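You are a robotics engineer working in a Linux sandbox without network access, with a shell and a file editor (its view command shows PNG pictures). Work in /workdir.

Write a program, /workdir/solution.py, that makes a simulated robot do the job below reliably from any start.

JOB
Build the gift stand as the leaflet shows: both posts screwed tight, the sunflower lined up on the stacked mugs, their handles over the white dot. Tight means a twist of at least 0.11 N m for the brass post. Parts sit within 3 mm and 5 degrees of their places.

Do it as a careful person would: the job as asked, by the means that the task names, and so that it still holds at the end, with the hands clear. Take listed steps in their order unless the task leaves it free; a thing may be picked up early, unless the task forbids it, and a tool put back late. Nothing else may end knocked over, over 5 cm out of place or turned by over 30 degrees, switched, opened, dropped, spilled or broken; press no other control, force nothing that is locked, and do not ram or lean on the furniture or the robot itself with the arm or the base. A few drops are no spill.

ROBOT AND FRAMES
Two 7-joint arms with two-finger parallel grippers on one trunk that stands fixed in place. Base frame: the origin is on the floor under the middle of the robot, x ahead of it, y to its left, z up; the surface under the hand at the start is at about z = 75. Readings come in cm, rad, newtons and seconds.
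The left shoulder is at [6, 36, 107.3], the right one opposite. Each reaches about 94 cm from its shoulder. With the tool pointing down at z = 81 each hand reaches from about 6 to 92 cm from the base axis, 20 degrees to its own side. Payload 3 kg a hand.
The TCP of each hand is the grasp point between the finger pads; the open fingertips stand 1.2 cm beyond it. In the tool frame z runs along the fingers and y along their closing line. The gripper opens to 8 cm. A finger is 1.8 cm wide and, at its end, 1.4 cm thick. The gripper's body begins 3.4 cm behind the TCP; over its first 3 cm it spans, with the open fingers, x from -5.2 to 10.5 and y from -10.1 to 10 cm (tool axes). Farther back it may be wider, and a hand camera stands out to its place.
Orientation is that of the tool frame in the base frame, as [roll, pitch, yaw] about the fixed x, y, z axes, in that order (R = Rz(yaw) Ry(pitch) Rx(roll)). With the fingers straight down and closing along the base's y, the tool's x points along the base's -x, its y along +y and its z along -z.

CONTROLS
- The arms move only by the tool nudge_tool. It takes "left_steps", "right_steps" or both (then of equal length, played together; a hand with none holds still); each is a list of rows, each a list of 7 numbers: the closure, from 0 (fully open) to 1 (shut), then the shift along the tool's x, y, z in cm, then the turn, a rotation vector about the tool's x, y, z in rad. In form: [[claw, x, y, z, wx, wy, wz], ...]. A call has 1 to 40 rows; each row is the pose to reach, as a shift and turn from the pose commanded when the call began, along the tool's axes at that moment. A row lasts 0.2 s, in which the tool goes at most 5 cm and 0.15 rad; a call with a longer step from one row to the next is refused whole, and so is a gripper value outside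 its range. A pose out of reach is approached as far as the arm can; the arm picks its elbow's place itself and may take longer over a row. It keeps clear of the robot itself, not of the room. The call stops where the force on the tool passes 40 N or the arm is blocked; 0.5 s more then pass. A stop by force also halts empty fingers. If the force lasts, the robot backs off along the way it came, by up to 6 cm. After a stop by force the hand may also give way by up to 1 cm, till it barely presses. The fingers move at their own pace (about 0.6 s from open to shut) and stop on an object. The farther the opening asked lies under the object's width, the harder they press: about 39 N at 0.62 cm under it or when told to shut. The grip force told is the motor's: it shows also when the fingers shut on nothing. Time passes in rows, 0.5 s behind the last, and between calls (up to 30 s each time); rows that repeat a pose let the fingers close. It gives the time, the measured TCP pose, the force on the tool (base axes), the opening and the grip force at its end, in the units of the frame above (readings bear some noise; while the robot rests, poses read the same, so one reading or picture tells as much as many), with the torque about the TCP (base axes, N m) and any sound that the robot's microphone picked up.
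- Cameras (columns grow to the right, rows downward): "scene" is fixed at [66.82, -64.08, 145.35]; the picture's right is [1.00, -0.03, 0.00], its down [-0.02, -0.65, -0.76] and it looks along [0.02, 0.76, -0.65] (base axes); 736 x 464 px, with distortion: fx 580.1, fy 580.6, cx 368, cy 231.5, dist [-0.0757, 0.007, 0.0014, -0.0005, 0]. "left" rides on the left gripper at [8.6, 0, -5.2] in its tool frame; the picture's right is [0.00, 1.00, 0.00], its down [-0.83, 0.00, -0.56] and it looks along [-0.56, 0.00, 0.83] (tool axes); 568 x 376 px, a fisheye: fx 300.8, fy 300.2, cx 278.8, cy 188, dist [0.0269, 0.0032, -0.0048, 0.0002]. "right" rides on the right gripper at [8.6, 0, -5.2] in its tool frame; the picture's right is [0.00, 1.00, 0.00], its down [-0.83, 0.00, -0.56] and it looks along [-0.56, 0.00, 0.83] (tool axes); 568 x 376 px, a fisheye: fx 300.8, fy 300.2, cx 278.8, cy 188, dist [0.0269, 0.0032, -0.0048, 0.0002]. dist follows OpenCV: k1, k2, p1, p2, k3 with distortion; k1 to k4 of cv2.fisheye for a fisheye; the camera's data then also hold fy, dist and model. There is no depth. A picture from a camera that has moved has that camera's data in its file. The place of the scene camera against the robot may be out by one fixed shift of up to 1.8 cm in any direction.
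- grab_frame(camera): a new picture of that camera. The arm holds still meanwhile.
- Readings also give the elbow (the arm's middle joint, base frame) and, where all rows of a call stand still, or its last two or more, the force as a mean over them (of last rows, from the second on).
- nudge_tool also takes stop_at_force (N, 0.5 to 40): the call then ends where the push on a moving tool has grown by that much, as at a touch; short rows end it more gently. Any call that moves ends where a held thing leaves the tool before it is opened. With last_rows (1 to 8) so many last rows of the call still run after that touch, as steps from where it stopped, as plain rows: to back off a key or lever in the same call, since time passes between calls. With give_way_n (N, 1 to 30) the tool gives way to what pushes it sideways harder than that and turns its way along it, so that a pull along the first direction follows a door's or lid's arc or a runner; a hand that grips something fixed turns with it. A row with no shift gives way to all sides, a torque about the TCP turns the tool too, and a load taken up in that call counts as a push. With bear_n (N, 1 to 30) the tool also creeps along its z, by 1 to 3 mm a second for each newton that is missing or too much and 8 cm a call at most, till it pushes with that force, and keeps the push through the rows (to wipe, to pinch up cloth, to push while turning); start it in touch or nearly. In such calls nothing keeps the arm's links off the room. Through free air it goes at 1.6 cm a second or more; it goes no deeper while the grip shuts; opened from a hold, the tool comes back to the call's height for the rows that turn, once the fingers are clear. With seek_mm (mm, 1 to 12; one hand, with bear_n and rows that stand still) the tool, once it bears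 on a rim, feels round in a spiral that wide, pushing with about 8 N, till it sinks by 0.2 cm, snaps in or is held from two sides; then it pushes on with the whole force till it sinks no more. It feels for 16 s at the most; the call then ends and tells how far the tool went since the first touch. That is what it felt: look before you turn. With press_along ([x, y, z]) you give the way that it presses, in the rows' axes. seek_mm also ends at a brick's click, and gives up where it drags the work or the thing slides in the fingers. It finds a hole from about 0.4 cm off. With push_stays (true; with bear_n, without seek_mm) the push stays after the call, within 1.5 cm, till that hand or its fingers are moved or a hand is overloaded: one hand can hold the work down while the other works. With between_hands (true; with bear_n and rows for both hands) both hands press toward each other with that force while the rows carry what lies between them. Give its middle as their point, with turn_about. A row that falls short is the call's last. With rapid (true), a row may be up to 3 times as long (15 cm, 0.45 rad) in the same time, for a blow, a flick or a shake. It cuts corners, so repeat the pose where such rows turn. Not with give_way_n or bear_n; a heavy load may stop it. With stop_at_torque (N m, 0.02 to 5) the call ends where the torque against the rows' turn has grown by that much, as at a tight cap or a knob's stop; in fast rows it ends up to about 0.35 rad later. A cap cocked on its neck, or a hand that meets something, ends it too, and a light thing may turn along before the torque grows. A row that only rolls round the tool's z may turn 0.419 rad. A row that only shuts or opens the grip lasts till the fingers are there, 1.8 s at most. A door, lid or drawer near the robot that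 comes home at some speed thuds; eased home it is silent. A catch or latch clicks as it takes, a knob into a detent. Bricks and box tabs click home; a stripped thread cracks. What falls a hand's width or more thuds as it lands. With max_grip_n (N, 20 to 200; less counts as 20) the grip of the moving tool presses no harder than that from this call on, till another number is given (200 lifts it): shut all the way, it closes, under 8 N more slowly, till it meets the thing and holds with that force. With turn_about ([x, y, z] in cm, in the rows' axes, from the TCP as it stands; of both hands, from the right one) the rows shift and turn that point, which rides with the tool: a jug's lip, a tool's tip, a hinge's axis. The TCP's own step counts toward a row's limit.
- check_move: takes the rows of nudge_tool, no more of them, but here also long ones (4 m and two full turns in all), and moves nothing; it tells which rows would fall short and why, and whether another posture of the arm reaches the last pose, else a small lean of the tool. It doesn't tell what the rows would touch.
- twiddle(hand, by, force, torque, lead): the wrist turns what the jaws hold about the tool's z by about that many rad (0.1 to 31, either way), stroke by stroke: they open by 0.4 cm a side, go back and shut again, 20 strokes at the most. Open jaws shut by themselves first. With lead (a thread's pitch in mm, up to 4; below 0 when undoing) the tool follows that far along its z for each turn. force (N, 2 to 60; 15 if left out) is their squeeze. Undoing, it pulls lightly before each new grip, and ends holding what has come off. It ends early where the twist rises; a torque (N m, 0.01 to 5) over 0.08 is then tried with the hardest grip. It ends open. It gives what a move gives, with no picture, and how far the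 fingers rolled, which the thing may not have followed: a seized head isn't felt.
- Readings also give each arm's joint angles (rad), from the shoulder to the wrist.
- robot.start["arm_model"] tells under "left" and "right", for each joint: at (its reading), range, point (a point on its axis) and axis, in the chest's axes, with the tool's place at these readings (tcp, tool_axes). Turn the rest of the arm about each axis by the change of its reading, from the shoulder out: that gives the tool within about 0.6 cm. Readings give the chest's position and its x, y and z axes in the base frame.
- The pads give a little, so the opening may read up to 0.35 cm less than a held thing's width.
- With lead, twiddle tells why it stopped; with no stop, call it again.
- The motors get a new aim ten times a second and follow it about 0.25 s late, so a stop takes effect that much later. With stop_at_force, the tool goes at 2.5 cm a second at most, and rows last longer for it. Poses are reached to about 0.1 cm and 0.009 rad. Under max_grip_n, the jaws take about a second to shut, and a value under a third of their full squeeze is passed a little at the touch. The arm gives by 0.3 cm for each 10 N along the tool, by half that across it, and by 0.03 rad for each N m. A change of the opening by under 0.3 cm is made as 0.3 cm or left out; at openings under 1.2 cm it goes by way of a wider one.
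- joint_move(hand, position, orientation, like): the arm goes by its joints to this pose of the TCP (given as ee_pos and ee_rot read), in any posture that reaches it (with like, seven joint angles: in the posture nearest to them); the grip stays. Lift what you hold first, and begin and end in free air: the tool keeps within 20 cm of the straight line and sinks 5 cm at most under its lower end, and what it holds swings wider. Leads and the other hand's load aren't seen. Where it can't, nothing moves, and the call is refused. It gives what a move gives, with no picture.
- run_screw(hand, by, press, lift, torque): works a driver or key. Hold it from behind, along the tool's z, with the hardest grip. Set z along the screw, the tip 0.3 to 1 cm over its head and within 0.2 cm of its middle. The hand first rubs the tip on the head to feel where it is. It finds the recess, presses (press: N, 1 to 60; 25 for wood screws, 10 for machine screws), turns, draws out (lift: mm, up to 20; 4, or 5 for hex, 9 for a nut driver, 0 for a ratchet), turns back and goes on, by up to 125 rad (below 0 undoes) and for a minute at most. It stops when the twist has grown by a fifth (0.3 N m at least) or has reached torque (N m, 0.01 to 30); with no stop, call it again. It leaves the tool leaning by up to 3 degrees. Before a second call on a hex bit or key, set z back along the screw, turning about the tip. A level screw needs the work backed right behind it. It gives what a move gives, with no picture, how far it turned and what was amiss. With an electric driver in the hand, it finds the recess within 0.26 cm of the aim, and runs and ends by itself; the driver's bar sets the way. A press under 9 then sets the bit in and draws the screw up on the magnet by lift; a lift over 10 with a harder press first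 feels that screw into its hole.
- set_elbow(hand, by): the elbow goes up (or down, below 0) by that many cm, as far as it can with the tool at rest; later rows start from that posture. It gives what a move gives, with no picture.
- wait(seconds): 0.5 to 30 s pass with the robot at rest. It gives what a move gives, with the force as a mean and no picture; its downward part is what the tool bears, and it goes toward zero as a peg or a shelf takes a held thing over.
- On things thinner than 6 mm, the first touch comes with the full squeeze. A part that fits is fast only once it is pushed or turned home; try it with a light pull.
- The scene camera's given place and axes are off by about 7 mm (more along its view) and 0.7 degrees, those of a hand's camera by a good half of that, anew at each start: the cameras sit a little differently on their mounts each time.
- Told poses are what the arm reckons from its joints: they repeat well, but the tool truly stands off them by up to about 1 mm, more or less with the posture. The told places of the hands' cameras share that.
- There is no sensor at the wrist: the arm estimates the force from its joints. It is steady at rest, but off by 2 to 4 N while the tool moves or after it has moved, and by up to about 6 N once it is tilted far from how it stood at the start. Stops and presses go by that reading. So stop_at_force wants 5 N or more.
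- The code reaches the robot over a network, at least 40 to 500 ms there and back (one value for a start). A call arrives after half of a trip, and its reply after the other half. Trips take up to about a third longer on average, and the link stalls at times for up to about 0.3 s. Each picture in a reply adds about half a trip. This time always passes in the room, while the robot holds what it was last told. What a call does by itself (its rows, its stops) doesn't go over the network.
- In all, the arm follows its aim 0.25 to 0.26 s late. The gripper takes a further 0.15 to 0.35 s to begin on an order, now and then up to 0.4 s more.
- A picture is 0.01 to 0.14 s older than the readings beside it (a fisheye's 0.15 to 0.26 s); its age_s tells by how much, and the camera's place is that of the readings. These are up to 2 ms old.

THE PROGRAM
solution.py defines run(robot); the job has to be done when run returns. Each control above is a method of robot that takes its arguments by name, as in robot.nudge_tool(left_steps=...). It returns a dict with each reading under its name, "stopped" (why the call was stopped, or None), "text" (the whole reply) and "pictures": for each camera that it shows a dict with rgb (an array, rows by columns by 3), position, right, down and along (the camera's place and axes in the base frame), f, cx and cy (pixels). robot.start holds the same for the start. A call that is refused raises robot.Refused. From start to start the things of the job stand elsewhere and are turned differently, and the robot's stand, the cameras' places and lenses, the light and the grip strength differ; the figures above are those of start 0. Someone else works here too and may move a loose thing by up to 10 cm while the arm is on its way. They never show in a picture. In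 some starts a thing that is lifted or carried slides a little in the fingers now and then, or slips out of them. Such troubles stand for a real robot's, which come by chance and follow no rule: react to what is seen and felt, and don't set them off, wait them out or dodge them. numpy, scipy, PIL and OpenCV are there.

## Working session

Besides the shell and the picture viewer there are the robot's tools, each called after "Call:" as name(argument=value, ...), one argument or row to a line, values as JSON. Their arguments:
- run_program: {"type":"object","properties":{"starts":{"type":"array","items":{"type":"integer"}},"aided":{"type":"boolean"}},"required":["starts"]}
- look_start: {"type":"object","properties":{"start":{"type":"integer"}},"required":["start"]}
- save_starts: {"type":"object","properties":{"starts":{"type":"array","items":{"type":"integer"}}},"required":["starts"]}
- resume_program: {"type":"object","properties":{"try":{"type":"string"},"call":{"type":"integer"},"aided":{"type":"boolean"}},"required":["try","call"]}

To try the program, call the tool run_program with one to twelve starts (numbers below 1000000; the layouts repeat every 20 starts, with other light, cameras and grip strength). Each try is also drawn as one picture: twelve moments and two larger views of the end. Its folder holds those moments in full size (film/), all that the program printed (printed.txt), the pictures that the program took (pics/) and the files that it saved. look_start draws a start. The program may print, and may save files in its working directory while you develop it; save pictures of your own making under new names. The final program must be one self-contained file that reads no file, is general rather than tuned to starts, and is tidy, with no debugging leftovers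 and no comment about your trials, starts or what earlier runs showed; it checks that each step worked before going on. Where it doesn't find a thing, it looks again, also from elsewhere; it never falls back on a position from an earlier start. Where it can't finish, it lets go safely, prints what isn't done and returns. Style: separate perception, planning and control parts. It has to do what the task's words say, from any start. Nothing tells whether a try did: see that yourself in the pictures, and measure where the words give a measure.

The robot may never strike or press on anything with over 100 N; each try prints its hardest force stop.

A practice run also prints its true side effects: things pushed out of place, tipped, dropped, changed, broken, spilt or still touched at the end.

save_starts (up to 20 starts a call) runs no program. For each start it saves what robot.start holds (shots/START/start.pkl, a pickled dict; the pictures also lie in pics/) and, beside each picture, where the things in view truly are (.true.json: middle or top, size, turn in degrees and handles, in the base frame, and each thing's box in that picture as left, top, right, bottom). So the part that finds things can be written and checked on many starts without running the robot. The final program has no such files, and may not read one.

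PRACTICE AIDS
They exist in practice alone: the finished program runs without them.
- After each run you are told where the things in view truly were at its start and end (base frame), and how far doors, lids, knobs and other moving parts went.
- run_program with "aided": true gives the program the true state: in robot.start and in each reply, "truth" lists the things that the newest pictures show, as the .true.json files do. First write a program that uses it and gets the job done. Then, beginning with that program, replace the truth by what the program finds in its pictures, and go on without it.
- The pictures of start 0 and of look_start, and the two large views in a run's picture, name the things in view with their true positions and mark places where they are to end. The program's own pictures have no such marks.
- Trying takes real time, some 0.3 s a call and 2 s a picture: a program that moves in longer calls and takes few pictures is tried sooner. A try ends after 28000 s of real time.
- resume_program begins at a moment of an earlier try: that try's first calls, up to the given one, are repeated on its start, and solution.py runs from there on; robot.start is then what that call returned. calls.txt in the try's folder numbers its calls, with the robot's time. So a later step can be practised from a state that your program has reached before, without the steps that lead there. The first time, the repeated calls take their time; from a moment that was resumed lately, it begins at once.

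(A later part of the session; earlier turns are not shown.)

```bash
cd /workdir && ls && wc -l src/*.py dev/*.py && cat dev/hooks.py && cat /tmp/x.py && cat dev/mk.py
```

```text
dev
pics
py
runs
shots
solution.py
src
start0
v
   106 src/a_geometry.py
   208 src/b_shapes.py
    78 src/c_kit.py
    27 src/c_robot.py
   238 src/d_vision.py
   165 src/e_scene.py
   133 src/f_arm.py
   234 src/g_plan.py
   108 src/h_control.py
   235 src/i_job.py
    55 dev/base.py
    35 dev/cam.py
    41 dev/data.py
    51 dev/dry.py
    22 dev/e1.py
    19 dev/e2.py
     8 dev/ed.py
    63 dev/hand0.py
    48 dev/hand1.py
    81 dev/hooks.py
    27 dev/kin.py
    12 dev/lay.py
    36 dev/lib.py
    11 dev/mk.py
    11 dev/mont.py
    38 dev/pfit.py
    24 dev/rep.py
     7 dev/show.py
    29 dev/shp.py
    22 dev/surv.py
    20 dev/vw.py
    19 dev/why.py
  2211 total


# ---- dev hooks
import pickle, time, base64, traceback, zlib
np.set_printoptions(precision=2, suppress=True, linewidth=200)
def tw(f): return np.r_[f[:3, 3], rotvec_of(f) / DEG].round(2)
SHAPES = {k: v for k, v in list(globals().items()) if isinstance(v, Shape)}
def sname(sh): return next((k for k, v in SHAPES.items() if v is sh), None) or [(s.low, s.high, s.round) for s in sh.solids]
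def unname(n): return SHAPES[n] if isinstance(n, str) else Shape([Solid(*s) for s in n])
class Spy:
    def __init__(s, robot): s.robot, s.n, s.t, s.truth, s.log = robot, CALL0, 0, None, open('log.txt', 'w')
    def __getattr__(s, k):
        f = getattr(s.robot, k)
        if k in ('start', 'Refused'): return f
        def call(**kw):
            s.n += 1
            r = f(**kw); s.text = [l for l in r.get('text', '').split('\n') if not l.startswith(('left_', 'right_', 'chest', 'time')) or 'angles' in l]; s.t = r.get('time_s', s.t); s.truth = r.get('truth') or s.truth
            side = next((x for x in ('left', 'right') if x + '_steps' in kw), None)
            if k == 'check_move':
                if 'fall short' in r['text']: say('check:', r['text'][:300].replace('\n', ' '))
            elif side:
                rows = kw[side + '_steps']
                say('   ', side[0], len(rows), 'c%.2f' % rows[-1][0], {a: b for a, b in kw.items() if 'steps' not in a} or '', r[side + '_ee_pos'], 'F', r[side + '_force'], 'T', r[side + '_wrist_torque'], 'w', r[side + '_grip_width'], (r['stopped'] or '').replace('the force on the tool changed by as much as was asked; the commanded pose now lies on the row\'s line, as far along as the tool got', 'force'), *[l for l in r['text'].split('\n') if 'sound' in l or 'hear' in l])
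            return r
        return call
def say(*a):
    print('#%d %.0fs' % (SPY.n, SPY.t), *a, file=SPY.log, flush=True)
def state(job):
    return dict(things={n: (sname(t.shape), t.frame) for n, t in job.things.items()}, mount=job.mount.frame, riding=[n for n, t in job.things.items() if isinstance(t.carrier, Thing)],
                rest={k: v for k, v in vars(job).items() if k not in ('robot', 'mount', 'hands', 'things')},
                hands={a.side: dict(mount=h.mount.frame, aim=h.aim, tool=h.frame, width=h.width, opening=h.opening, load=h.load and (h.load.name, h.load.local)) for a, h in job.hands.items()})
def restore(job, S):
    job.things.update({n: Thing(n, unname(s), f) for n, (s, f) in S['things'].items()}); job.mount.frame = S['mount']; vars(job).update(S['rest'])
    for a, h in job.hands.items():
        d = S['hands'][a.side]; h.mount.frame, h.aim, h.opening = d['mount'], d['aim'], d['opening']
    for n in S.get('riding', []): job.things[n].ride(job.things['base'])
def truth_of(t):
    key = t.name.split()[0] + (' st' if 'mug' in t.name else '')
    c = [x for x in SPY.truth or [] if key.replace('bar', 'bamboo bar').replace('post', 'brass post') in x['name']]
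    if not c: return ''
    x = min(c, key=lambda x: np.linalg.norm(np.array(x['centre']) - t.centre))
    return 'TRUE %s yaw %s tilt %s z %s' % (x['centre'], x['yaw'], x.get('tilt'), x.get('foot_top_z'))
def hook(owner, name, before=None, after=None):
    f = owner[name] if isinstance(owner, dict) else getattr(owner, name)
    def g(*a, **k):
        x = before(*a, **k) if before else None
        r = f(*a, **k)
        if after: after(r, x, *a, **k)
        return r
    owner.__setitem__(name, g) if isinstance(owner, dict) else setattr(owner, name, g)
def desc(a):
    R = a.tool[:3, :3]; f = R[:, 2]; up = R[:, 0] @ (unit(f * [1, 1, 0]) if np.hypot(*f[:2]) > .05 else X) > 0
    return '%s az%.0f p%.0f%s w%.1f s%.1f' % (a.arm.side[0], np.arctan2(*(f if np.hypot(*f[:2]) > .05 else R[:, 0])[1::-1]) / DEG, np.arccos(min(1, -f[2])) / DEG, 'U' if up else 'D', a.grasp.width, a.score)
def save_view(v, _, job, hand=None):
    pickle.dump(dict(pic=v.picture, cam=hand.arm.side if hand else 'scene', state=state(job), truth=SPY.truth), open('v%04d.pkl' % SPY.n, 'wb'))
def checkpoint(job, *a, **k):
    pickle.dump(state(job), open('s%04d.pkl' % SPY.n, 'wb')); say('STEP', a[:1], 'cpu %.0f' % time.process_time())
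    if STOP_AT and any(STOP_AT in n for n in a[0]): raise SystemError('dev stop')
hook(Job, 'look', None, save_view)
hook(Job, 'advance', checkpoint)
hook(Job, 'approach', lambda j, p, a: say('approach', p.name, desc(a)))
hook(Job, 'put', lambda j, h, a, *r: (say('put', h.load.name, desc(a), tw(a.frame)), j.things[h.load.name])[1], lambda r, p, j, h, a, *_: say('placed', p.name, 'off', tw(inverse(a.frame) @ p.frame), truth_of(p)))
hook(globals(), 'track_resting', lambda v, p, *a: p.frame, lambda r, f, v, p, *a: say('resting', p.name, '%.2f' % r, tw(p.frame), 'moved', tw(inverse(f) @ p.frame), truth_of(p)))
hook(globals(), 'track_held', lambda v, p, t: p.frame, lambda r, f, v, p, t: say('held', p.name, '%.2f' % r, tw(p.frame), 'moved', tw(inverse(f) @ p.frame), truth_of(p)))
hook(globals(), 'track_stand', None, lambda r, _, v, b: say('stand %.2f' % r, tw(b.frame), truth_of(b)))
hook(Hand, 'play', None, lambda r, _, h, p, **k: r or h.stopped or say('SHORT', np.round(gap(p[-1], h.frame), 2), SPY.text))
hook(Hand, 'twist', None, lambda r, _, h, n: say('   tw', n, '%.2f' % r, 'yaw %.4f' % rotvec_of(h.frame @ inverse(h.aim))[2]))
hook(Mishap, '__init__', lambda e, m, **k: (say('MISHAP', m), print('#%d' % SPY.n, 'MISHAP', m)))
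_survey, _run = Job.survey, run
def survey(job):
    if STATE: return restore(job, pickle.loads(zlib.decompress(base64.b64decode(STATE))))
    _survey(job)
    for n, t in job.things.items(): say(n, tw(t.frame))
    say('mounts', tw(job.mount.frame), *[tw(h.mount.frame) for h in job.hands.values()])
Job.survey = survey
def run(robot):
    global SPY
    SPY = Spy(robot)
    try: _run(SPY)
    except Exception as e: print(repr(e) if isinstance(e, (Mishap, SystemError)) else traceback.format_exc()[-700:])
    print('calls', SPY.n, 'time', SPY.t, 'cpu %.0f' % time.process_time())

def _run(robot):
    k = int(round(robot.start['left_ee_pos'][0] * 100))
    if abs(k - 5992) < 3: STEPS[:] = STEPS[1:6]
    else: STEPS[:] = [STEPS[0], *STEPS[6:]]
    job = Job(robot); job.survey(); job.build()
    for hand in job.hands.values(): job.park(hand, job.room())
# mk.py [final] | [stop=name] [from=run:call] [extra=file]
import sys,glob,zlib,base64
A=dict(a.split('=') for a in sys.argv[1:] if '=' in a)
s=''.join(open(f).read() for f in sorted(glob.glob('/workdir/src/*.py')))
if 'final' not in sys.argv:
    st,call='',0
    if 'from' in A:
        r,call=A['from'].split(':'); call=int(call); st=base64.b64encode(zlib.compress(open(glob.glob('/workdir/runs/%s*'%r)[0]+'/s%04d.pkl'%call,'rb').read())).decode()
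    s+='\nCALL0, STOP_AT, STATE = %d, %r, %r\n'%(call,A.get('stop'),st)+open('/workdir/dev/hooks.py').read()
    if 'extra' in A: s+=open(A['extra']).read()
compile(s,'solution.py','exec'); open('/workdir/solution.py','w').write(s)
```

```bash
cd /workdir && cat src/a_geometry.py src/b_shapes.py src/c_kit.py src/c_robot.py
```

```text
"""Builds the gift stand: posts, stacked mugs, coasters, bar and spoons, in the leaflet's order.

Lengths are in cm and angles in rad. A pose is a 4 x 4 matrix in the robot's base frame.
"""
import itertools
from dataclasses import dataclass, field
from functools import lru_cache

import cv2
import numpy as np
from scipy.spatial.transform import Rotation

# ======================================================================================
# Geometry
# ======================================================================================

X, Y, Z = np.eye(3)
DEG = np.pi / 180
TOOL_DOWN = np.diag([-1.0, 1.0, -1.0])


def unit(v):
    v = np.asarray(v, float)
    return v / np.maximum(np.linalg.norm(v, axis=-1, keepdims=True), 1e-12)


def dot(a, b):
    return np.sum(a * b, axis=-1)


def wrap(angle, period=2 * np.pi):
    return (angle + period / 2) % period - period / 2


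def rot(rotvec):
    return cv2.Rodrigues(np.asarray(rotvec, float))[0]


def rotvec_of(matrix):
    return Rotation.from_matrix(matrix[:3, :3]).as_rotvec()


def pose(position=(0, 0, 0), rotation=None):
    out = np.eye(4)
    out[:3, 3] = position
    if rotation is not None:
        out[:3, :3] = rotation
    return out


def upright(position, yaw=0.0):
    return pose(position, rot(Z * yaw))


def inverse(frame):
    return pose(-frame[:3, :3].T @ frame[:3, 3], frame[:3, :3].T)


def apply(frame, points):
    return np.asarray(points, float) @ frame[:3, :3].T + frame[:3, 3]


def shifted(frame, shift):
    return pose(frame[:3, 3] + shift, frame[:3, :3])


def turned(frame, rotvec, centre):
    turn = rot(rotvec)
    return pose(centre + turn @ (frame[:3, 3] - centre), turn @ frame[:3, :3])


def yaw_of(frame):
    return np.arctan2(frame[1, 0] - frame[0, 1], frame[0, 0] + frame[1, 1])


def tilt_of(frame):
    return np.arccos(np.clip(frame[2, 2], -1, 1))


def gap(a, b):
    """Distance and angle between two poses."""
    return np.linalg.norm(a[:3, 3] - b[:3, 3]), np.linalg.norm(rotvec_of(inverse(a) @ b))


def between(start, end, share):
    step = inverse(start) @ end
    return start @ pose(share * step[:3, 3], rot(share * rotvec_of(step)))


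def swing(start, end):
    """The shortest rotation, as a rotation vector, that takes one direction to another."""
    axis = np.cross(start, end)
    return unit(axis) * np.arctan2(np.linalg.norm(axis), np.dot(start, end))


def best_first(scored):
    return sorted(scored, key=lambda entry: -entry[0])


def heading(azimuth):
    return np.array([np.cos(azimuth), np.sin(azimuth), 0.0])


def tool_axes(azimuth, pitch, camera_up=True):
    """Fingers closing level and pitched from straight down toward the azimuth."""
    return rot(Z * azimuth) @ rot(-Y * pitch) @ TOOL_DOWN @ rot(Z * np.pi * camera_up)


# ======================================================================================
# Shapes: solids for clearance and sight lines, outlines for finding things in pictures
# ======================================================================================

@dataclass
class Solid:
    """A box between two corners, or the cylinder along z that fits into that box."""
    low: tuple
    high: tuple
    round: bool = False

    def __post_init__(self):
        self.centre = (np.array(self.high) + self.low) / 2
        self.half = np.abs(np.array(self.high) - self.low) / 2

    def corners(self):
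        angles = np.arange(16) * np.pi / 8
        around = np.c_[np.cos(angles), np.sin(angles)] if self.round else itertools.product((-1, 1), repeat=2)
        return self.centre + self.half * [(*xy, z) for xy in around for z in (-1, 1)]

    def surface(self, spacing=0.6):
        """Points on the top and the sides."""
        ticks = [np.linspace(-h, h, int(2 * h / spacing) + 2) for h in self.half]
        points = np.stack(np.meshgrid(*ticks, indexing="ij"), -1).reshape(-1, 3)
        extent = np.abs(points[:, :2] / self.half[:2]).max(1)
        if self.round:
            points[:, :2] = unit(points[:, :2]) * (extent * self.half[0])[:, None]
        return points[(extent > 0.999) | (points[:, 2] > 0.999 * self.half[2])] + self.centre

    def hides(self, eye, points, slack):
        """Whether the solid lies on the sight line to each point, more than slack before it."""
        start, rays = eye - self.centre, points - eye
        rays = np.where(np.abs(rays) < 1e-9, 1e-9, rays)
        ends = np.sort([(-self.half - start) / rays, (self.half - start) / rays], axis=0)
        enter, leave = ends[0].max(1), ends[1].min(1)
        if self.round:
            square = (rays[:, :2] ** 2).sum(1)
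            middle = -rays[:, :2] @ start[:2] / square
            chord = middle ** 2 - (start[:2] @ start[:2] - self.half[0] ** 2) / square
            reach = np.sign(chord) * np.sqrt(np.abs(chord))
            enter, leave = np.maximum(enter, middle - reach), np.minimum(leave, middle + reach)
        length = np.linalg.norm(rays, axis=1)
        return (enter < leave) & (enter * length > 1.5) & (enter * length < length - slack)


def block(size_x, size_y, bottom, top, at=(0, 0)):
    return Solid((at[0] - size_x / 2, at[1] - size_y / 2, bottom),
                 (at[0] + size_x / 2, at[1] + size_y / 2, top))


def rod(diameter, bottom, top, at=(0, 0)):
    box = block(diameter, diameter, bottom, top, at)
    return Solid(box.low, box.high, round=True)


# An outline is a table with a row for each point of a contour. The contour runs along the tangent,
# at the radius from the centre, on the side that outward names (on the other one if flip is -1).
# The colour grows by about contrast from outside to inside; zero stands for any change.
# A row with a face shows only from the side to which that face points.
OUTLINE = np.dtype([("centre", float, 3), ("tangent", float, 3), ("outward", float, 3),
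                    ("contrast", float, 3), ("face", float, 3), ("radius", float), ("flip", float)])
ANY, LIGHTER, MORE_BLUE = np.zeros(3), unit([1, 1, 1]), np.array([0.0, 0.0, 1.0])


def contour(centre, tangent, outward, contrast=ANY, face=0, radius=0.0):
    rows = np.zeros(len(centre), OUTLINE)
    for name, value in zip(OUTLINE.names, (centre, unit(tangent), outward, contrast, face, radius, 1)):
        rows[name] = value
    return rows


def along(start, end, spacing):
    start, end = np.array(start, float), np.array(end, float)
    length = np.linalg.norm(end - start)
    steps = np.linspace(0.15, length - 0.15, max(2, round(length / spacing)))
    return start + steps[:, None] * unit(end - start)


def line(start, end, outward, spacing=0.4, **look):
    return contour(along(start, end, spacing), np.subtract(end, start), outward, **look)


def sides_of(a, b):
    return (a, b), (-a, b), (b, a), (-b, a)


def rectangle(centre, a, b, spacing=0.4, **look):
    """The edges of the rectangle that reaches by the vectors a and b from its centre."""
    return np.concatenate([line(centre + out - run, centre + out + run, unit(out), spacing, **look)
                           for out, run in sides_of(a, b)])


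def box_edges(box, spacing=0.8, **look):
    """The edges of a box's top, and those of its bottom where they show."""
    top, bottom = box.centre + box.half * Z, box.centre - box.half * Z
    a, b = box.half * X, box.half * Y
    return np.concatenate([rectangle(top, a, b, spacing, **look), *(
        line(bottom + out - run, bottom + out + run, unit(out) - Z, 2 * spacing, face=unit(out))
        for out, run in sides_of(a, b))])


def oval(centre, a, b, count, span=np.pi, **look):
    """An ellipse with the half axes a and b, or its arc within span of a."""
    angles = ((np.arange(count) + 0.5) / count * 2 - 1)[:, None] * span
    spokes = np.cos(angles) * a + np.sin(angles) * b
    return contour(centre + spokes, np.cos(angles) * b - np.sin(angles) * a, unit(spokes), **look)


def circle(centre, diameter, count, **look):
    return oval(centre, X * diameter / 2, Y * diameter / 2, count, **look)


def tube(rows):
    """The two sides of a round rod that runs along a contour."""
    rows = np.repeat(rows, 2)
    rows["flip"][::2], rows["outward"] = -1, 0
    return rows


def moved(rows, frame):
    rows = rows.copy()
    rows["centre"] = apply(frame, rows["centre"])
    for name in ("tangent", "outward", "face"):
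        rows[name] = rows[name] @ frame[:3, :3].T
    return rows


def flanks(diameter, bottom, top, spacing=0.4, **look):
    return tube(line(bottom * Z, top * Z, 0, spacing, radius=diameter / 2, **look))


class Shape:
    def __init__(self, solids, *outlines):
        self.solids = solids
        self.outline = np.concatenate(outlines or [np.zeros(0, OUTLINE)])
        self.surface = np.concatenate([solid.surface() for solid in solids])
        self.corners = np.concatenate([solid.corners() for solid in solids])
        self.centre, self.half = (self.corners.min(0) + self.corners.max(0)) / 2, np.ptp(self.corners, axis=0) / 2
        self.table = [np.float32([getattr(solid, name) for solid in solids]).T[..., None]
                      for name in ("centre", "half", "round")]
        self.radius = np.linalg.norm(self.surface - self.centre, axis=1).max()

    def distance(self, points):
        """How far each point lies outside the solids."""
        centres, halves, rounds = self.table
        x, y, z = np.abs(points.T.astype(np.float32)[:, None] - centres)
        x, y, z = np.where(rounds, np.hypot(x, y), x) - halves[0], np.where(rounds, -99, y) - halves[1], z - halves[2]
        outside = np.sqrt(np.maximum(x, 0) ** 2 + np.maximum(y, 0) ** 2 + np.maximum(z, 0) ** 2)
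        return (outside + np.minimum(np.maximum(np.maximum(x, y), z), 0)).min(0)


@dataclass(eq=False)
class Thing:
    """A named shape in a pose. With a carrier, such as a hand or the base, it rides along with that."""
    name: str
    shape: Shape
    local: np.ndarray
    carrier: object = None

    @property
    def frame(self):
        return self.carrier.frame @ self.local if self.carrier else self.local

    @frame.setter
    def frame(self, frame):
        self.local = inverse(self.carrier.frame) @ frame if self.carrier else frame

    def ride(self, carrier):
        frame, self.carrier = self.frame, carrier
        self.frame = frame

    @property
    def position(self):
        return self.frame[:3, 3]

    @property
    def centre(self):
        return apply(self.frame, self.shape.centre)

    def at(self, frame):
        return Thing(self.name, self.shape, frame)

    def surface(self):
        return apply(self.frame, self.shape.surface)

    def hides(self, eye, points, slack=0.25):
        back = inverse(self.frame)
        eye, points = apply(back, eye), apply(back, points)
        if np.all(np.linalg.norm(np.cross(unit(points - eye), self.shape.centre - eye), axis=1) > self.shape.radius):
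            return np.zeros(len(points), bool)
        return np.any([solid.hides(eye, points, slack) for solid in self.shape.solids], axis=0)


def surface_of(things):
    return np.concatenate([thing.surface() for thing in things] or [np.zeros((0, 3))])


def separation(thing, points, most=2.0):
    """How far a thing is from the nearest of some points, up to most; below 0 if one lies inside it."""
    corners = apply(thing.frame, thing.shape.corners)
    for axis in (2, 0, 1):
        values = points[:, axis]
        points = points[(values > corners[:, axis].min() - most) & (values < corners[:, axis].max() + most)]
    if not len(points):
        return most
    return min(most, float(thing.shape.distance(apply(inverse(thing.frame), points)).min()))


# ======================================================================================
# The kit: the shapes of its parts, each standing on z = 0 of its own frame
# ======================================================================================

STUDS = [(3.6, 5.0), (3.6, -5.0)]
RECESS = (-1.4, 0.0)
SLOTS = [(-1.6, y) for y in (7.6, -7.6, 10.6, -10.6)]
BASE_HEIGHT, RECESS_DEPTH, SLOT_DEPTH, MUG_PITCH = 2.0, 0.5, 1.2, 4.6
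BASE = Shape(
    [block(11.6, 26, -BASE_HEIGHT, 0), *(rod(0.55, 0, 1.2, stud) for stud in STUDS)],
    rectangle((0, 0, 0), 5.8 * X, 13 * Y, 0.8),
    circle((-1.4, -4.3, 0.04), 1.2, 24, contrast=LIGHTER),
    *(rectangle((*slot, 0), 3.56 * X, 0.3 * Y, contrast=-LIGHTER) for slot in SLOTS))

POST = Shape(
    [rod(1.55, 0, 3), rod(0.92, 3, 16.3), rod(2.1, 16.3, 19.1), rod(0.66, 19.1, 20.6)],
    flanks(1.55, 0, 2.9, 0.2, contrast=-MORE_BLUE),
    flanks(0.92, 3.3, 15.9, 0.6, contrast=-MORE_BLUE),
    flanks(2.1, 16.5, 19.1, 0.25, contrast=-MORE_BLUE),
    flanks(0.66, 19.1, 20.2, 0.25, contrast=-MORE_BLUE),
    circle((0, 0, 0), 1.55, 16, contrast=-MORE_BLUE),
    circle((0, 0, 19.1), 2.1, 20))

MUG = Shape(
    [rod(5.5, 0, 5), block(1.8, 0.6, 1.1, 4.5, (3.6, 0))],
    tube(circle((0, 0, 5), 5.09, 36, radius=0.22, contrast=LIGHTER)),
    tube(oval((2.75, 0, 2.83), 1.52 * X, 1.4 * Z, 14, 1.25, radius=0.3)),
    flanks(5.5, 0.6, 4.5),
    *(line((2.66, y, 0.6), (2.66, y, 4.5), unit([-0.2, y, 0]), face=unit([2.66, y, 0])) for y in (0.72, -0.72)))

COASTER = Shape(
    [block(7, 0.5, 0, 7)],
    *(oval(3.5 * Z + 0.25 * face, 1.25 * X, 1.25 * Z, 24, contrast=-LIGHTER, face=face) for face in (Y, -Y)),
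    *(line(3.5 * Z + out - run + depth * face, 3.5 * Z + out + run + depth * face, outward, **look)
      for face in (Y, -Y) for out, run in sides_of(3.5 * X, 3.5 * Z) for depth, outward, look in (
          (0.15, face, dict(contrast=-MORE_BLUE, face=unit(out))), (0.25, unit(out), dict(face=-unit(out))))))

SPOON = Shape(
    [rod(0.5, 0, 7.3), rod(1.25, 7.3, 7.7), block(1.7, 0.3, 7.7, 9.6), block(1.1, 0.2, 9.6, 10.4)],
    flanks(0.53, 0.2, 7.2),
    circle((0, 0, 7.55), 0.87, 20, radius=0.18, contrast=MORE_BLUE),
    oval((0, 0, 8.9), 1.5 * Z, 0.86 * X, 24, 2.6, radius=0.1))

PIN_HOLES, SPOON_HOLES = (5.0, -5.0), (8.0, -8.0, 10.7, -10.7)
BAR = Shape(
    [block(2.4, 24.4, 0, 1.2)],
    box_edges(block(2.4, 24.4, 0, 1.2), contrast=LIGHTER),
    *(circle((0, y, 1.2), 0.75, 12, contrast=-LIGHTER) for y in PIN_HOLES + SPOON_HOLES))


def boxes(*solids):
    return Shape(solids, *(box_edges(solid) for solid in solids))


BAR_REST = boxes(block(5, 1, 0, 1.2, (0, 6)), block(5, 1, 0, 1.2, (0, -6)), block(1, 11, 0, 0.4, (2, 0)))
POST_RACK = boxes(block(11.6, 5, 0, 4))
SPOON_RACK = boxes(block(13, 3, 0, 4.5))
COASTER_RACK = boxes(block(9, 13.2, 0, 1.6))
LEAFLET = Shape([block(0.4, 42, 0, 29.7, (0.2, 0))], rectangle(14.85 * Z, 21 * Y, 14.85 * Z, 1.5, contrast=LIGHTER))
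LEAFLET_LEAN = 25 * DEG

# Each rack with the name and the shape of what it holds, and the places of those parts in it.
RACKS = {
    "post rack": (POST_RACK, "post", POST, [(x, 0, 0.4) for x in (-3.4, 3.4)]),
    "spoon rack": (SPOON_RACK, "spoon", SPOON, [(x, 0, 0.4) for x in (-4.95, -1.65, 1.65, 4.95)]),
    "coaster rack": (COASTER_RACK, "coaster", COASTER, [(0, y, 0.4) for y in (-4.95, -1.65, 1.65, 4.95)])}
MUG_HUES = {"green mug": 122, "teal mug": 178, "blue mug": 217, "orange mug": 23}

# The leaflet's steps: parts that are alike, and their places in the base's frame.
STEPS = [
    (["post 1", "post 2"], [pose((*stud, 0)) for stud in STUDS]),
    *(([name], [upright((*RECESS, level * MUG_PITCH - RECESS_DEPTH), -np.pi / 2)])
      for level, name in enumerate(MUG_HUES)),
    ([f"coaster {n}" for n in (1, 2, 3, 4)], [pose((*slot, -SLOT_DEPTH)) for slot in SLOTS]),
    (["bar"], [pose((3.6, 0, 19.1))]),
    ([f"spoon {n}" for n in (1, 2, 3, 4)], [pose((3.6, y, 13.0)) for y in SPOON_HOLES])]


# ======================================================================================
# The robot's shape
# ======================================================================================

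FULL_OPENING = 8.0
CAMERA_AT = np.array([8.6, 0, -5.2])
FINGER = [(1.45, -0.5, 1.2), (1.75, -1.1, -0.5), (2.1, -1.8, -1.1), (2.5, -3.5, -1.8)]
HAND_BODY = [Solid((-1.7, -10.2, -5), (1.7, 10.2, -3.4)), Solid((-2.5, -10.2, -7.5), (2.5, 10.2, -5)),
             Solid((-3.1, -10.3, -12.6), (3.1, 10.3, -7.5)), Solid((-5.3, -1.7, -9.4), (-2, 1.7, -4.7)),
             Solid((7.4, -1.3, -8.4), (11, 1.3, -5)), Solid((3, -0.6, -10), (8, 0.6, -7)), rod(9, -25, -12.6)]

# The edges of the open fingers' pads, as the hand's own camera sees them.
PADS = Shape(
    [block(0.1, 0.1, -20, -19)],
    *(edge for side in (4.9, -4.9) for edge in (
        line((0.875, side, -0.5), (0.875, side, 0.91), side * Y, 0.17, contrast=-LIGHTER),
        line((0.875, side, -0.5), (-0.875, side, -0.5), side * Y, 0.2, contrast=-LIGHTER),
        line((0.875, 0.84 * side, 0.91), (0.875, side, 0.91), X + Z, 0.15),
        line((-1.04, 0.84 * side, -0.5), (-1.04, side, -0.5), -X - Z, 0.2))))


@lru_cache
def hand_shape(opening):
    return Shape([Solid((-0.9, side * opening / 2, back), (0.9, side * (opening / 2 + thickness), front))
                  for side in (1, -1) for thickness, back, front in FINGER] + HAND_BODY)
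```

```bash
cd /workdir && cat src/d_vision.py src/e_scene.py
```

```text
# ======================================================================================
# Perception: cameras, and fitting outlines to the edges in their pictures
# ======================================================================================

@dataclass(eq=False)
class Offset:
    """A small correction to a camera's told pose, in the camera's own axes."""
    frame: np.ndarray = field(default_factory=pose)


class View:
    """A picture, with the camera that took it and the things that may hide others in it."""

    def __init__(self, picture, mount, arms, things):
        self.picture = picture
        self.lens = [picture[key] for key in ("model", "f", "fy", "cx", "cy", "dist")]
        axes = np.array([picture["right"], picture["down"], picture["along"]]).T
        self.told = pose(picture["position"], Rotation.from_matrix(axes).as_matrix())
        self.mount, self.offset, self.arms, self.things, self.grains = mount, Offset(), arms, things, {}
        self.image = cv2.GaussianBlur(np.asarray(picture["rgb"], np.float32) / 255, (0, 0), 0.6)

    @property
    def frame(self):
        return self.told @ self.mount.frame @ self.offset.frame

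    @property
    def eye(self):
        return self.frame[:3, 3]

    def project(self, points):
        model, fx, fy, cx, cy, k = self.lens
        x, y, z = np.moveaxis(apply(inverse(self.frame), points), -1, 0)
        if model == "fisheye":
            radius = np.hypot(x, y) + 1e-9
            angle = np.minimum(np.arctan2(radius, z), 1.5)
            scale = angle * np.polyval([*k[3::-1], 1], angle ** 2) / radius
            u, v = x * scale, y * scale
        else:
            x, y = (np.clip(side / np.maximum(z, 1e-3), -1.5, 1.5) for side in (x, y))
            square = x * x + y * y
            scale = np.polyval([k[4], k[1], k[0], 1], square)
            u = x * scale + 2 * k[2] * x * y + k[3] * (square + 2 * x * x)
            v = y * scale + 2 * k[3] * x * y + k[2] * (square + 2 * y * y)
        return np.stack([fx * u + cx, fy * v + cy], -1)

    def inside(self, pixels, margin=3):
        size = np.array(self.image.shape[1::-1])
        return np.all((pixels > margin) & (pixels < size - 1 - margin), axis=-1)

    def sees(self, points, name=None):
        seen = self.inside(self.project(points))
        for thing in (*self.arms, *self.things.values()):
            if thing.name != name and seen.any():
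                seen &= ~thing.hides(self.eye, points)
        return seen

    def sample(self, pixels, image=None):
        return cv2.remap(self.image if image is None else image, pixels.astype(np.float32), None,
                         cv2.INTER_LINEAR, borderMode=cv2.BORDER_REPLICATE)


@dataclass
class Trace:
    """The visible contour points of a thing in a view."""
    points: np.ndarray
    pixels: np.ndarray
    normals: np.ndarray
    contrast: np.ndarray
    rows: np.ndarray


def trace(view, thing):
    rows = moved(thing.shape.outline, thing.frame)
    sight, tangents = unit(rows["centre"] - view.eye), rows["tangent"]
    across = np.cross(tangents, sight)
    facing = np.sum(unit(across) * rows["outward"], 1)
    sides = unit(across) * (np.where(facing < 0, -1, 1) * rows["flip"])[:, None]
    points = rows["centre"] + sides * rows["radius"][:, None]
    seen = (np.linalg.norm(across, axis=1) > 0.08) & view.sees(points + 0.08 * sides, thing.name)
    seen &= ~thing.hides(view.eye, points + 0.05 * sides)
    seen &= (np.abs(facing) > 0.15) | ~rows["outward"].any(1)
    seen &= (np.sum(rows["face"] * sight, 1) < -0.15) | ~rows["face"].any(1)
    points, tangents, sides = points[seen], tangents[seen], sides[seen]
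    pixels = view.project(points)
    normals = unit(view.project(points + 0.01 * tangents) - pixels) @ [[0, 1], [-1, 0]]
    normals *= np.sign(np.sum(normals * (view.project(points + 0.01 * sides) - pixels), 1))[:, None]
    return Trace(points, pixels, normals, rows["contrast"][seen], np.flatnonzero(seen))


def strength(change, contrast):
    """How well a change of colour per pixel, from outside to inside, suits the contrast."""
    return np.where(contrast.any(-1), np.sum(change * contrast, -1), np.linalg.norm(change, axis=-1))


def nearest_edges(view, traced, reach):
    """For each contour point: how many pixels outward its edge lies, and how clear that is (0 to 1)."""
    steps = np.arange(-reach - 1.0, reach + 1.01, 0.5)
    colours = view.sample(traced.pixels[:, None] + steps[:, None] * traced.normals[:, None])
    slope = strength(colours[:, :-2] - colours[:, 2:], traced.contrast[:, None])
    before, here, after = slope[:, :-2], slope[:, 1:-1], slope[:, 2:]
    peaks = (here >= before) & (here > after) & (here > FAINTEST_EDGE)
    best = np.argmax(peaks * here * np.exp(-(steps[2:-2] / reach) ** 2), axis=1)
    before, here, after, found = (a[np.arange(len(best)), best] for a in (before, here, after, peaks))
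    shift = 0.25 * (after - before) / np.maximum(2 * here - before - after, 1e-6)
    return (steps[2:-2][best] + shift) * found, found * np.minimum(here / CLEAR_EDGE, 1)


FAINTEST_EDGE, CLEAR_EDGE = 0.012, 0.04
EDGE_NOISE = 1.0


def twist(values):
    return pose(values[:3], rot(values[3:]))


def leverage(pull, points, frame):
    """How the points' image distances change as they move with a frame, in that frame's axes."""
    turn = frame[:3, :3]
    return np.hstack([pull @ turn, np.cross(points - frame[:3, 3], pull) @ turn])


def fit(pairs, freedoms, reaches=(4, 3, 2, 2, 2)):
    """Moves things and camera offsets until the outlines of the (view, thing) pairs meet their edges.

    freedoms gives, for each thing or offset that may move, the twists by which it is uncertain.
    """
    starts = {item: item.frame.copy() for item in freedoms}
    slots = {item: slice(6 * i, 6 * i + 6) for i, item in enumerate(freedoms)}
    values = np.zeros(6 * len(freedoms))
    for reach in reaches:
        normal, drift = np.eye(len(values)), -values
        for view, thing in pairs:
            traced = trace(view, thing)
            if not len(traced.points):
                continue
            misses, clarity = nearest_edges(view, traced, reach)
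            shifts = view.project(traced.points[:, None] + 0.01 * np.eye(3)) - traced.pixels[:, None]
            pull = np.einsum("ijk,ik->ij", shifts, traced.normals) / 0.01
            rows = np.zeros((len(pull), len(values)))
            for item, sign in ((thing, 1), (thing.carrier, 1), (view.mount, -1), (view.offset, -1)):
                if item in slots:
                    frame = item.frame if sign > 0 else view.frame
                    rows[:, slots[item]] = sign * leverage(pull, traced.points, frame) @ freedoms[item]
            weights = clarity / (1 + (misses / (0.15 * reach ** 1.7)) ** 2) / EDGE_NOISE ** 2
            normal += rows.T @ (rows * weights[:, None])
            drift += rows.T @ (weights * misses)
        values += np.linalg.solve(normal, drift)
        for item, start in starts.items():
            item.frame = start @ twist(freedoms[item] @ values[slots[item]])


def freedom(shifts, turns, about=None):
    """Uncertainties along and about the axes of a pose, which is given in the item's own frame."""
    about = pose() if about is None else about
    axes = about[:3, :3]
    return np.block([[axes * shifts, np.cross(about[:3, 3], axes.T).T * turns], [0 * axes, axes * turns]])


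def on_level(frame, shift=0.5, turn=0.1, tilt=0.0):
    """The freedom of a thing that rests on a level surface."""
    return freedom((shift, shift, 0.01), (tilt, tilt, turn), pose(rotation=frame[:3, :3].T))


def support(views, thing):
    """The share of a thing's visible outline that lies on an edge."""
    hits = []
    for view in views:
        traced = trace(view, thing)
        if len(traced.points):
            misses, clarity = nearest_edges(view, traced, 2)
            hits.extend(clarity * (np.abs(misses) < 0.9))
    return np.sum(hits) / max(len(hits), 20)


def grain(view, blur):
    """The picture without the lens's distortion: which way its edges run (as doubled angles), and its extent."""
    if blur not in view.grains:
        across, down = np.meshgrid(*(np.arange(-half, half + 1) / view.lens[1] for half in FLAT_HALF))
        pixels = view.project(apply(view.frame, np.stack([across, down, np.ones_like(down)], -1)))
        flat = view.sample(pixels)
        gx, gy = (cv2.Sobel(flat, -1, *order) / 8 for order in ((1, 0), (0, 1)))
        doubled = np.stack([np.sum(gy * gy - gx * gx, -1), np.sum(-2 * gx * gy, -1)], -1)
        doubled /= np.linalg.norm(doubled, axis=-1, keepdims=True) + (CLEAR_EDGE / 2) ** 2
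        inside = view.inside(pixels)[..., None].astype(np.float32)
        doubled = np.tanh(cv2.GaussianBlur(doubled * inside, (0, 0), blur) * (1 + 0.3 * blur))
        view.grains[blur] = np.dstack([doubled, inside])
    return view.grains[blur]


FLAT_HALF = (470, 300)


def agreement(views, shape, frames, shifts, step):
    """For each frame moved by each shift: how well the pictures' edges run along the shape's outline."""
    outline = shape.outline[::(len(shape.outline) // (40 if len(shifts) > 1000 else 100)) | 1]
    scores, witnesses = np.zeros((2, len(frames), len(shifts)))
    for view in views:
        focal, back = np.float32(view.lens[1]), inverse(view.frame)
        range_ = np.linalg.norm(frames[0][:3, 3] + shifts.mean(0) - view.eye)
        edges = grain(view, max(1, round(0.6 * step * float(focal) / range_)))
        moves = (shifts @ back[:3, :3].T).T.astype(np.float32)[:, :, None]
        for score, witness, frame in zip(scores, witnesses, frames):
            rows = moved(outline, back @ frame)
            centre, tangent, face = (rows[name].T.astype(np.float32) for name in ("centre", "tangent", "face"))
            x, y, z = moves + centre[:, None]
            dx, dy = tangent[0] * z - x * tangent[2], tangent[1] * z - y * tangent[2]
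            length = np.hypot(dx, dy) + 1e-6
            dx, dy, scale = dx / length, dy / length, focal / np.maximum(z, 0.1)
            side = (rows["radius"] * rows["flip"]).astype(np.float32)
            found = cv2.remap(edges, (x - side * dy) * scale + FLAT_HALF[0], (y + side * dx) * scale + FLAT_HALF[1],
                              cv2.INTER_LINEAR)
            shown = x * face[0] + y * face[1] + z * face[2] <= 0
            score += np.mean(shown * (found[..., 0] * (dx * dx - dy * dy) + found[..., 1] * 2 * dx * dy), 1)
            witness += found[..., 2].mean(1)
    return scores / np.sqrt(witnesses + 0.5)


def lattice(reach, step, a=X, b=Y):
    """Shifts along two directions, as far as the reach (one number, or one for each direction)."""
    u, v = np.meshgrid(*(np.arange(-(far // step), far // step + 1) * step for far in np.broadcast_to(reach, 2)))
    return u.reshape(-1, 1) * a + v.reshape(-1, 1) * b


def spins(frame, span, step, axis=Z, centre=None):
    centre = frame[:3, 3] if centre is None else centre
    return [turned(frame, axis * angle, centre) for angle in np.arange(-(span // step), span // step + 1) * step]


def guesses(views, shape, frames, shifts, step):
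    """Yields poses that lie apart, as (agreement, pose), the best agreeing first."""
    scores = agreement(views, shape, frames, shifts, step)
    best = scores.max(0)
    while best.max() > -np.inf:
        index = np.argmax(best)
        yield best[index], shifted(frames[np.argmax(scores[:, index])], shifts[index])
        best[np.linalg.norm(shifts - shifts[index], axis=1) < 1.6 * step] = -np.inf


# ======================================================================================
# Perception: finding the kit
# ======================================================================================

TABLE_GUESS = np.array([76.0, 0.0, 75.0])
TABLE_REACH = (24, 42)
MOUNT_FREEDOM = freedom((0.4, 0.4, 0.8), 0.01)
SCENE_FREEDOM = freedom(1.0, 0.012)
POSE_FREEDOM = freedom(0.06, 0.001)


def sweep(views, shape, frame, reach, span, step):
    """Guesses for a thing that rests within a reach and a turn of a pose."""
    frames = spins(frame, span, min(0.25, (step + step ** 2) / shape.radius))
    return guesses(views, shape, frames, lattice(reach, step), step)


def settle(views, thing, tilt=0.0):
    fit([(view, thing) for view in views], {thing: on_level(thing.frame, tilt=tilt)})
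    return support(views, thing)


def candidates(views, thing, reach, span=np.pi, count=6):
    """Where the pictures may show a thing around its resting pose, as (support, thing), the best first."""
    others = surface_of(other for other in views[0].things.values() if other.name != thing.name)

    def free(frame, reach, span, step):
        return (guess for guess in sweep(views, thing.shape, frame, reach, span, step)
                if separation(thing.at(guess[1]), others, 0) > -0.75)

    pool = list(itertools.islice(free(thing.frame, reach, span, 0.8), 10 * count))
    for nearby, keep in ((1.3, 3 * count), (3.5, count)):
        finer = [next(free(frame, nearby, min(span, 1.5 / thing.shape.radius), 0.25), (-1, frame))
                 for _, frame in pool]
        pool = []
        for guess in best_first(finer):
            if len(pool) < keep and all(gap(guess[1], frame)[0] > 1 for _, frame in pool):
                pool.append(guess)
    found = [thing.at(frame) for _, frame in pool]
    return best_first([(settle(views, other), other) for other in found])


def hue_of(views, mug):
    """The hue of a mug's inner wall, in degrees."""
    wall = apply(mug.frame, circle((0, 0, 4.0), 4.6, 24)["centre"])
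    colours = []
    for view in views:
        seen = view.sees(wall, mug.name) & (np.sum((apply(mug.frame, 4 * Z) - wall) * (view.eye - wall), 1) > 0)
        colours += list(view.sample(view.project(wall)[None])[0][seen])
    return cv2.cvtColor(np.float32([[np.median(colours or [ANY], axis=0)]]), cv2.COLOR_RGB2HSV)[0, 0, 0]


def calibrate(views, tools, base):
    """Fits the hand cameras' mounts and the base together to the base's and the finger pads' edges."""
    mounts = {view.mount: MOUNT_FREEDOM for view in views}
    pads = [(View(view.picture, view.mount, [], {}), Thing("pads", PADS, tool)) for view, tool in zip(views, tools)]
    base.frame = next(sweep(views, BASE, base.frame, 4, 0.1, 0.6))[1]
    pairs = [(view, base) for view in views]
    fit(pairs, {**mounts, base: on_level(base.frame)}, (14, 14, 12, 10, 8, 6, 5, 4, 3))
    loose = {**mounts, base: freedom(1, (0.001, 0.001, 0.05)), **{view.offset: POSE_FREEDOM for view in views}}
    fit(pairs, loose, (3, 2, 2))
    for view in views:
        view.offset.frame = pose()
    fit(pairs + pads, loose, (8, 6, 5, 4, 3, 2, 2, 2))


def track_stand(views, base):
    """Refits the base with what is on it as the first view sees it, and brings the other views in line."""
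    stand = [base, *(thing for thing in views[0].things.values() if thing.carrier is base)]
    loose = {base: freedom((0.3, 0.3, 0.05), (0.0005, 0.0005, 0.02)),
             **{view.offset: freedom(0.15, 0.001) for view in views[1:]}}
    if support(views, base) < 0.4:
        base.frame = next(sweep(views, BASE, base.frame, 2.5, 0.2, 0.3))[1]
    fit([(view, thing) for view in views for thing in stand], loose, (5, 4, 3, 2, 2))
    base.frame = upright(base.position, yaw_of(base.frame))
    return support(views[:1], base)


def find_racks(views, things, middle):
    for name, (shape, part, part_shape, places) in RACKS.items():
        if name not in things:
            filled = Shape(shape.solids, shape.outline,
                           *(moved(part_shape.outline[::3], pose(place)) for place in places))
            score, rack = candidates(views, Thing(name, filled, middle), TABLE_REACH, np.pi / 2)[0]
            if score > 0.4:
                things[name] = Thing(name, shape, rack.frame)
                parts = [Thing(f"{part} {n}", part_shape, rack.frame @ pose(place))
                         for n, place in enumerate(places, 1)]
                things.update({part.name: part for part in parts})
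                for part in parts:
                    settle(views, part, 0.03)


def mugs_near(views, mug, reach):
    """The mugs that show around a resting pose, as (support, mug) named by their hues, the best first."""
    found = []
    for _, other in candidates(views, mug, reach, 0):
        other.frame = next(sweep(views, MUG, other.frame, 0, np.pi, 0.25))[1]
        score, hue = settle(views, other), hue_of(views, other)
        other.name = min(MUG_HUES, key=lambda name: abs(wrap(hue - MUG_HUES[name], 360)))
        found.append((score, other))
    return best_first(found)


def bars_near(views, frame, table, reach):
    """Where the bar may lie around a pose, on the table or on its rest, as (support, bar), the best first."""
    frames = [shifted(frame, (table + height - frame[2, 3]) * Z) for height in (0, 1.2)]
    return best_first([found for at in frames for found in candidates(views, Thing("bar", BAR, at), reach, np.pi / 2)])


def find_kit(views, things):
    """Adds what the views show of the kit and is not yet among the things; the base must be there."""
    base = things["base"]
    table = base.position[2] - BASE_HEIGHT
    middle = upright([*TABLE_GUESS[:2], table])
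    find_racks(views, things, middle)
    if not all(name in things for name in MUG_HUES):
        for score, mug in mugs_near(views, Thing("mug", MUG, middle), TABLE_REACH):
            if score > 0.5:
                things.setdefault(mug.name, mug)
    if "bar" not in things:
        score, bar = bars_near(views, middle, table, TABLE_REACH)[0]
        if score > 0.7:
            things["bar"] = bar
    if "rest" not in things:
        score, rest = candidates(views, Thing("rest", BAR_REST, middle), TABLE_REACH)[0]
        if score > 0.8:
            things["rest"] = rest
        elif "bar" in things and things["bar"].position[2] > table + 0.6:
            things["rest"] = Thing("rest", Shape([block(6, 16, -1.2, 0)]), things["bar"].frame)
    if "leaflet" not in things:
        behind = pose(base.position + [18, 0, -BASE_HEIGHT], rot(Y * LEAFLET_LEAN))
        score, leaflet = candidates(views, Thing("leaflet", LEAFLET, behind), (10, 20), 0.35)[0]
        if score > 0.5:
            things["leaflet"] = leaflet


def track_resting(views, part, reach=1.5):
    """Refits a part that stands near where it is thought to be; gives its support."""
    span = {MUG: np.pi, BAR: 0.2}.get(part.shape, 0.0)
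    rivals = [part, *(part.at(frame) for _, frame in
                      itertools.islice(sweep(views, part.shape, part.frame, reach, span, 0.15), 3))]
    tilt = 0.0 if part.shape in (MUG, BAR) else 0.03
    score, best = best_first([(settle(views, rival, tilt) + 0.03 * (rival is part), rival) for rival in rivals])[0]
    part.frame = best.frame
    return score


def track_held(views, part, tool):
    """Refits a part in the fingers, where it may have slid; gives its support."""
    def refit(frame, shift, turn):
        rival = part.at(frame)
        loose = freedom((shift, 0.08, shift), (0.015, turn, 0.015), inverse(frame) @ tool)
        fit([(view, rival) for view in views], {rival: loose}, (6, 4, 3, 2, 2, 2))
        return support(views, rival), rival

    frames = spins(part.frame, 0.5, 0.25 / part.shape.radius, tool[:3, 1], tool[:3, 3])
    slid = guesses(views, part.shape, frames, lattice(1.6, 0.15, tool[:3, 0], tool[:3, 2]), 0.15)
    still = refit(part.frame, 0.08, 0.01)
    other = best_first([refit(frame, 0.3, 0.05) for _, frame in itertools.islice(slid, 4)])[0]
    score, best = other if other[0] > still[0] + 0.1 else still
    part.frame = best.frame
    return score
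```

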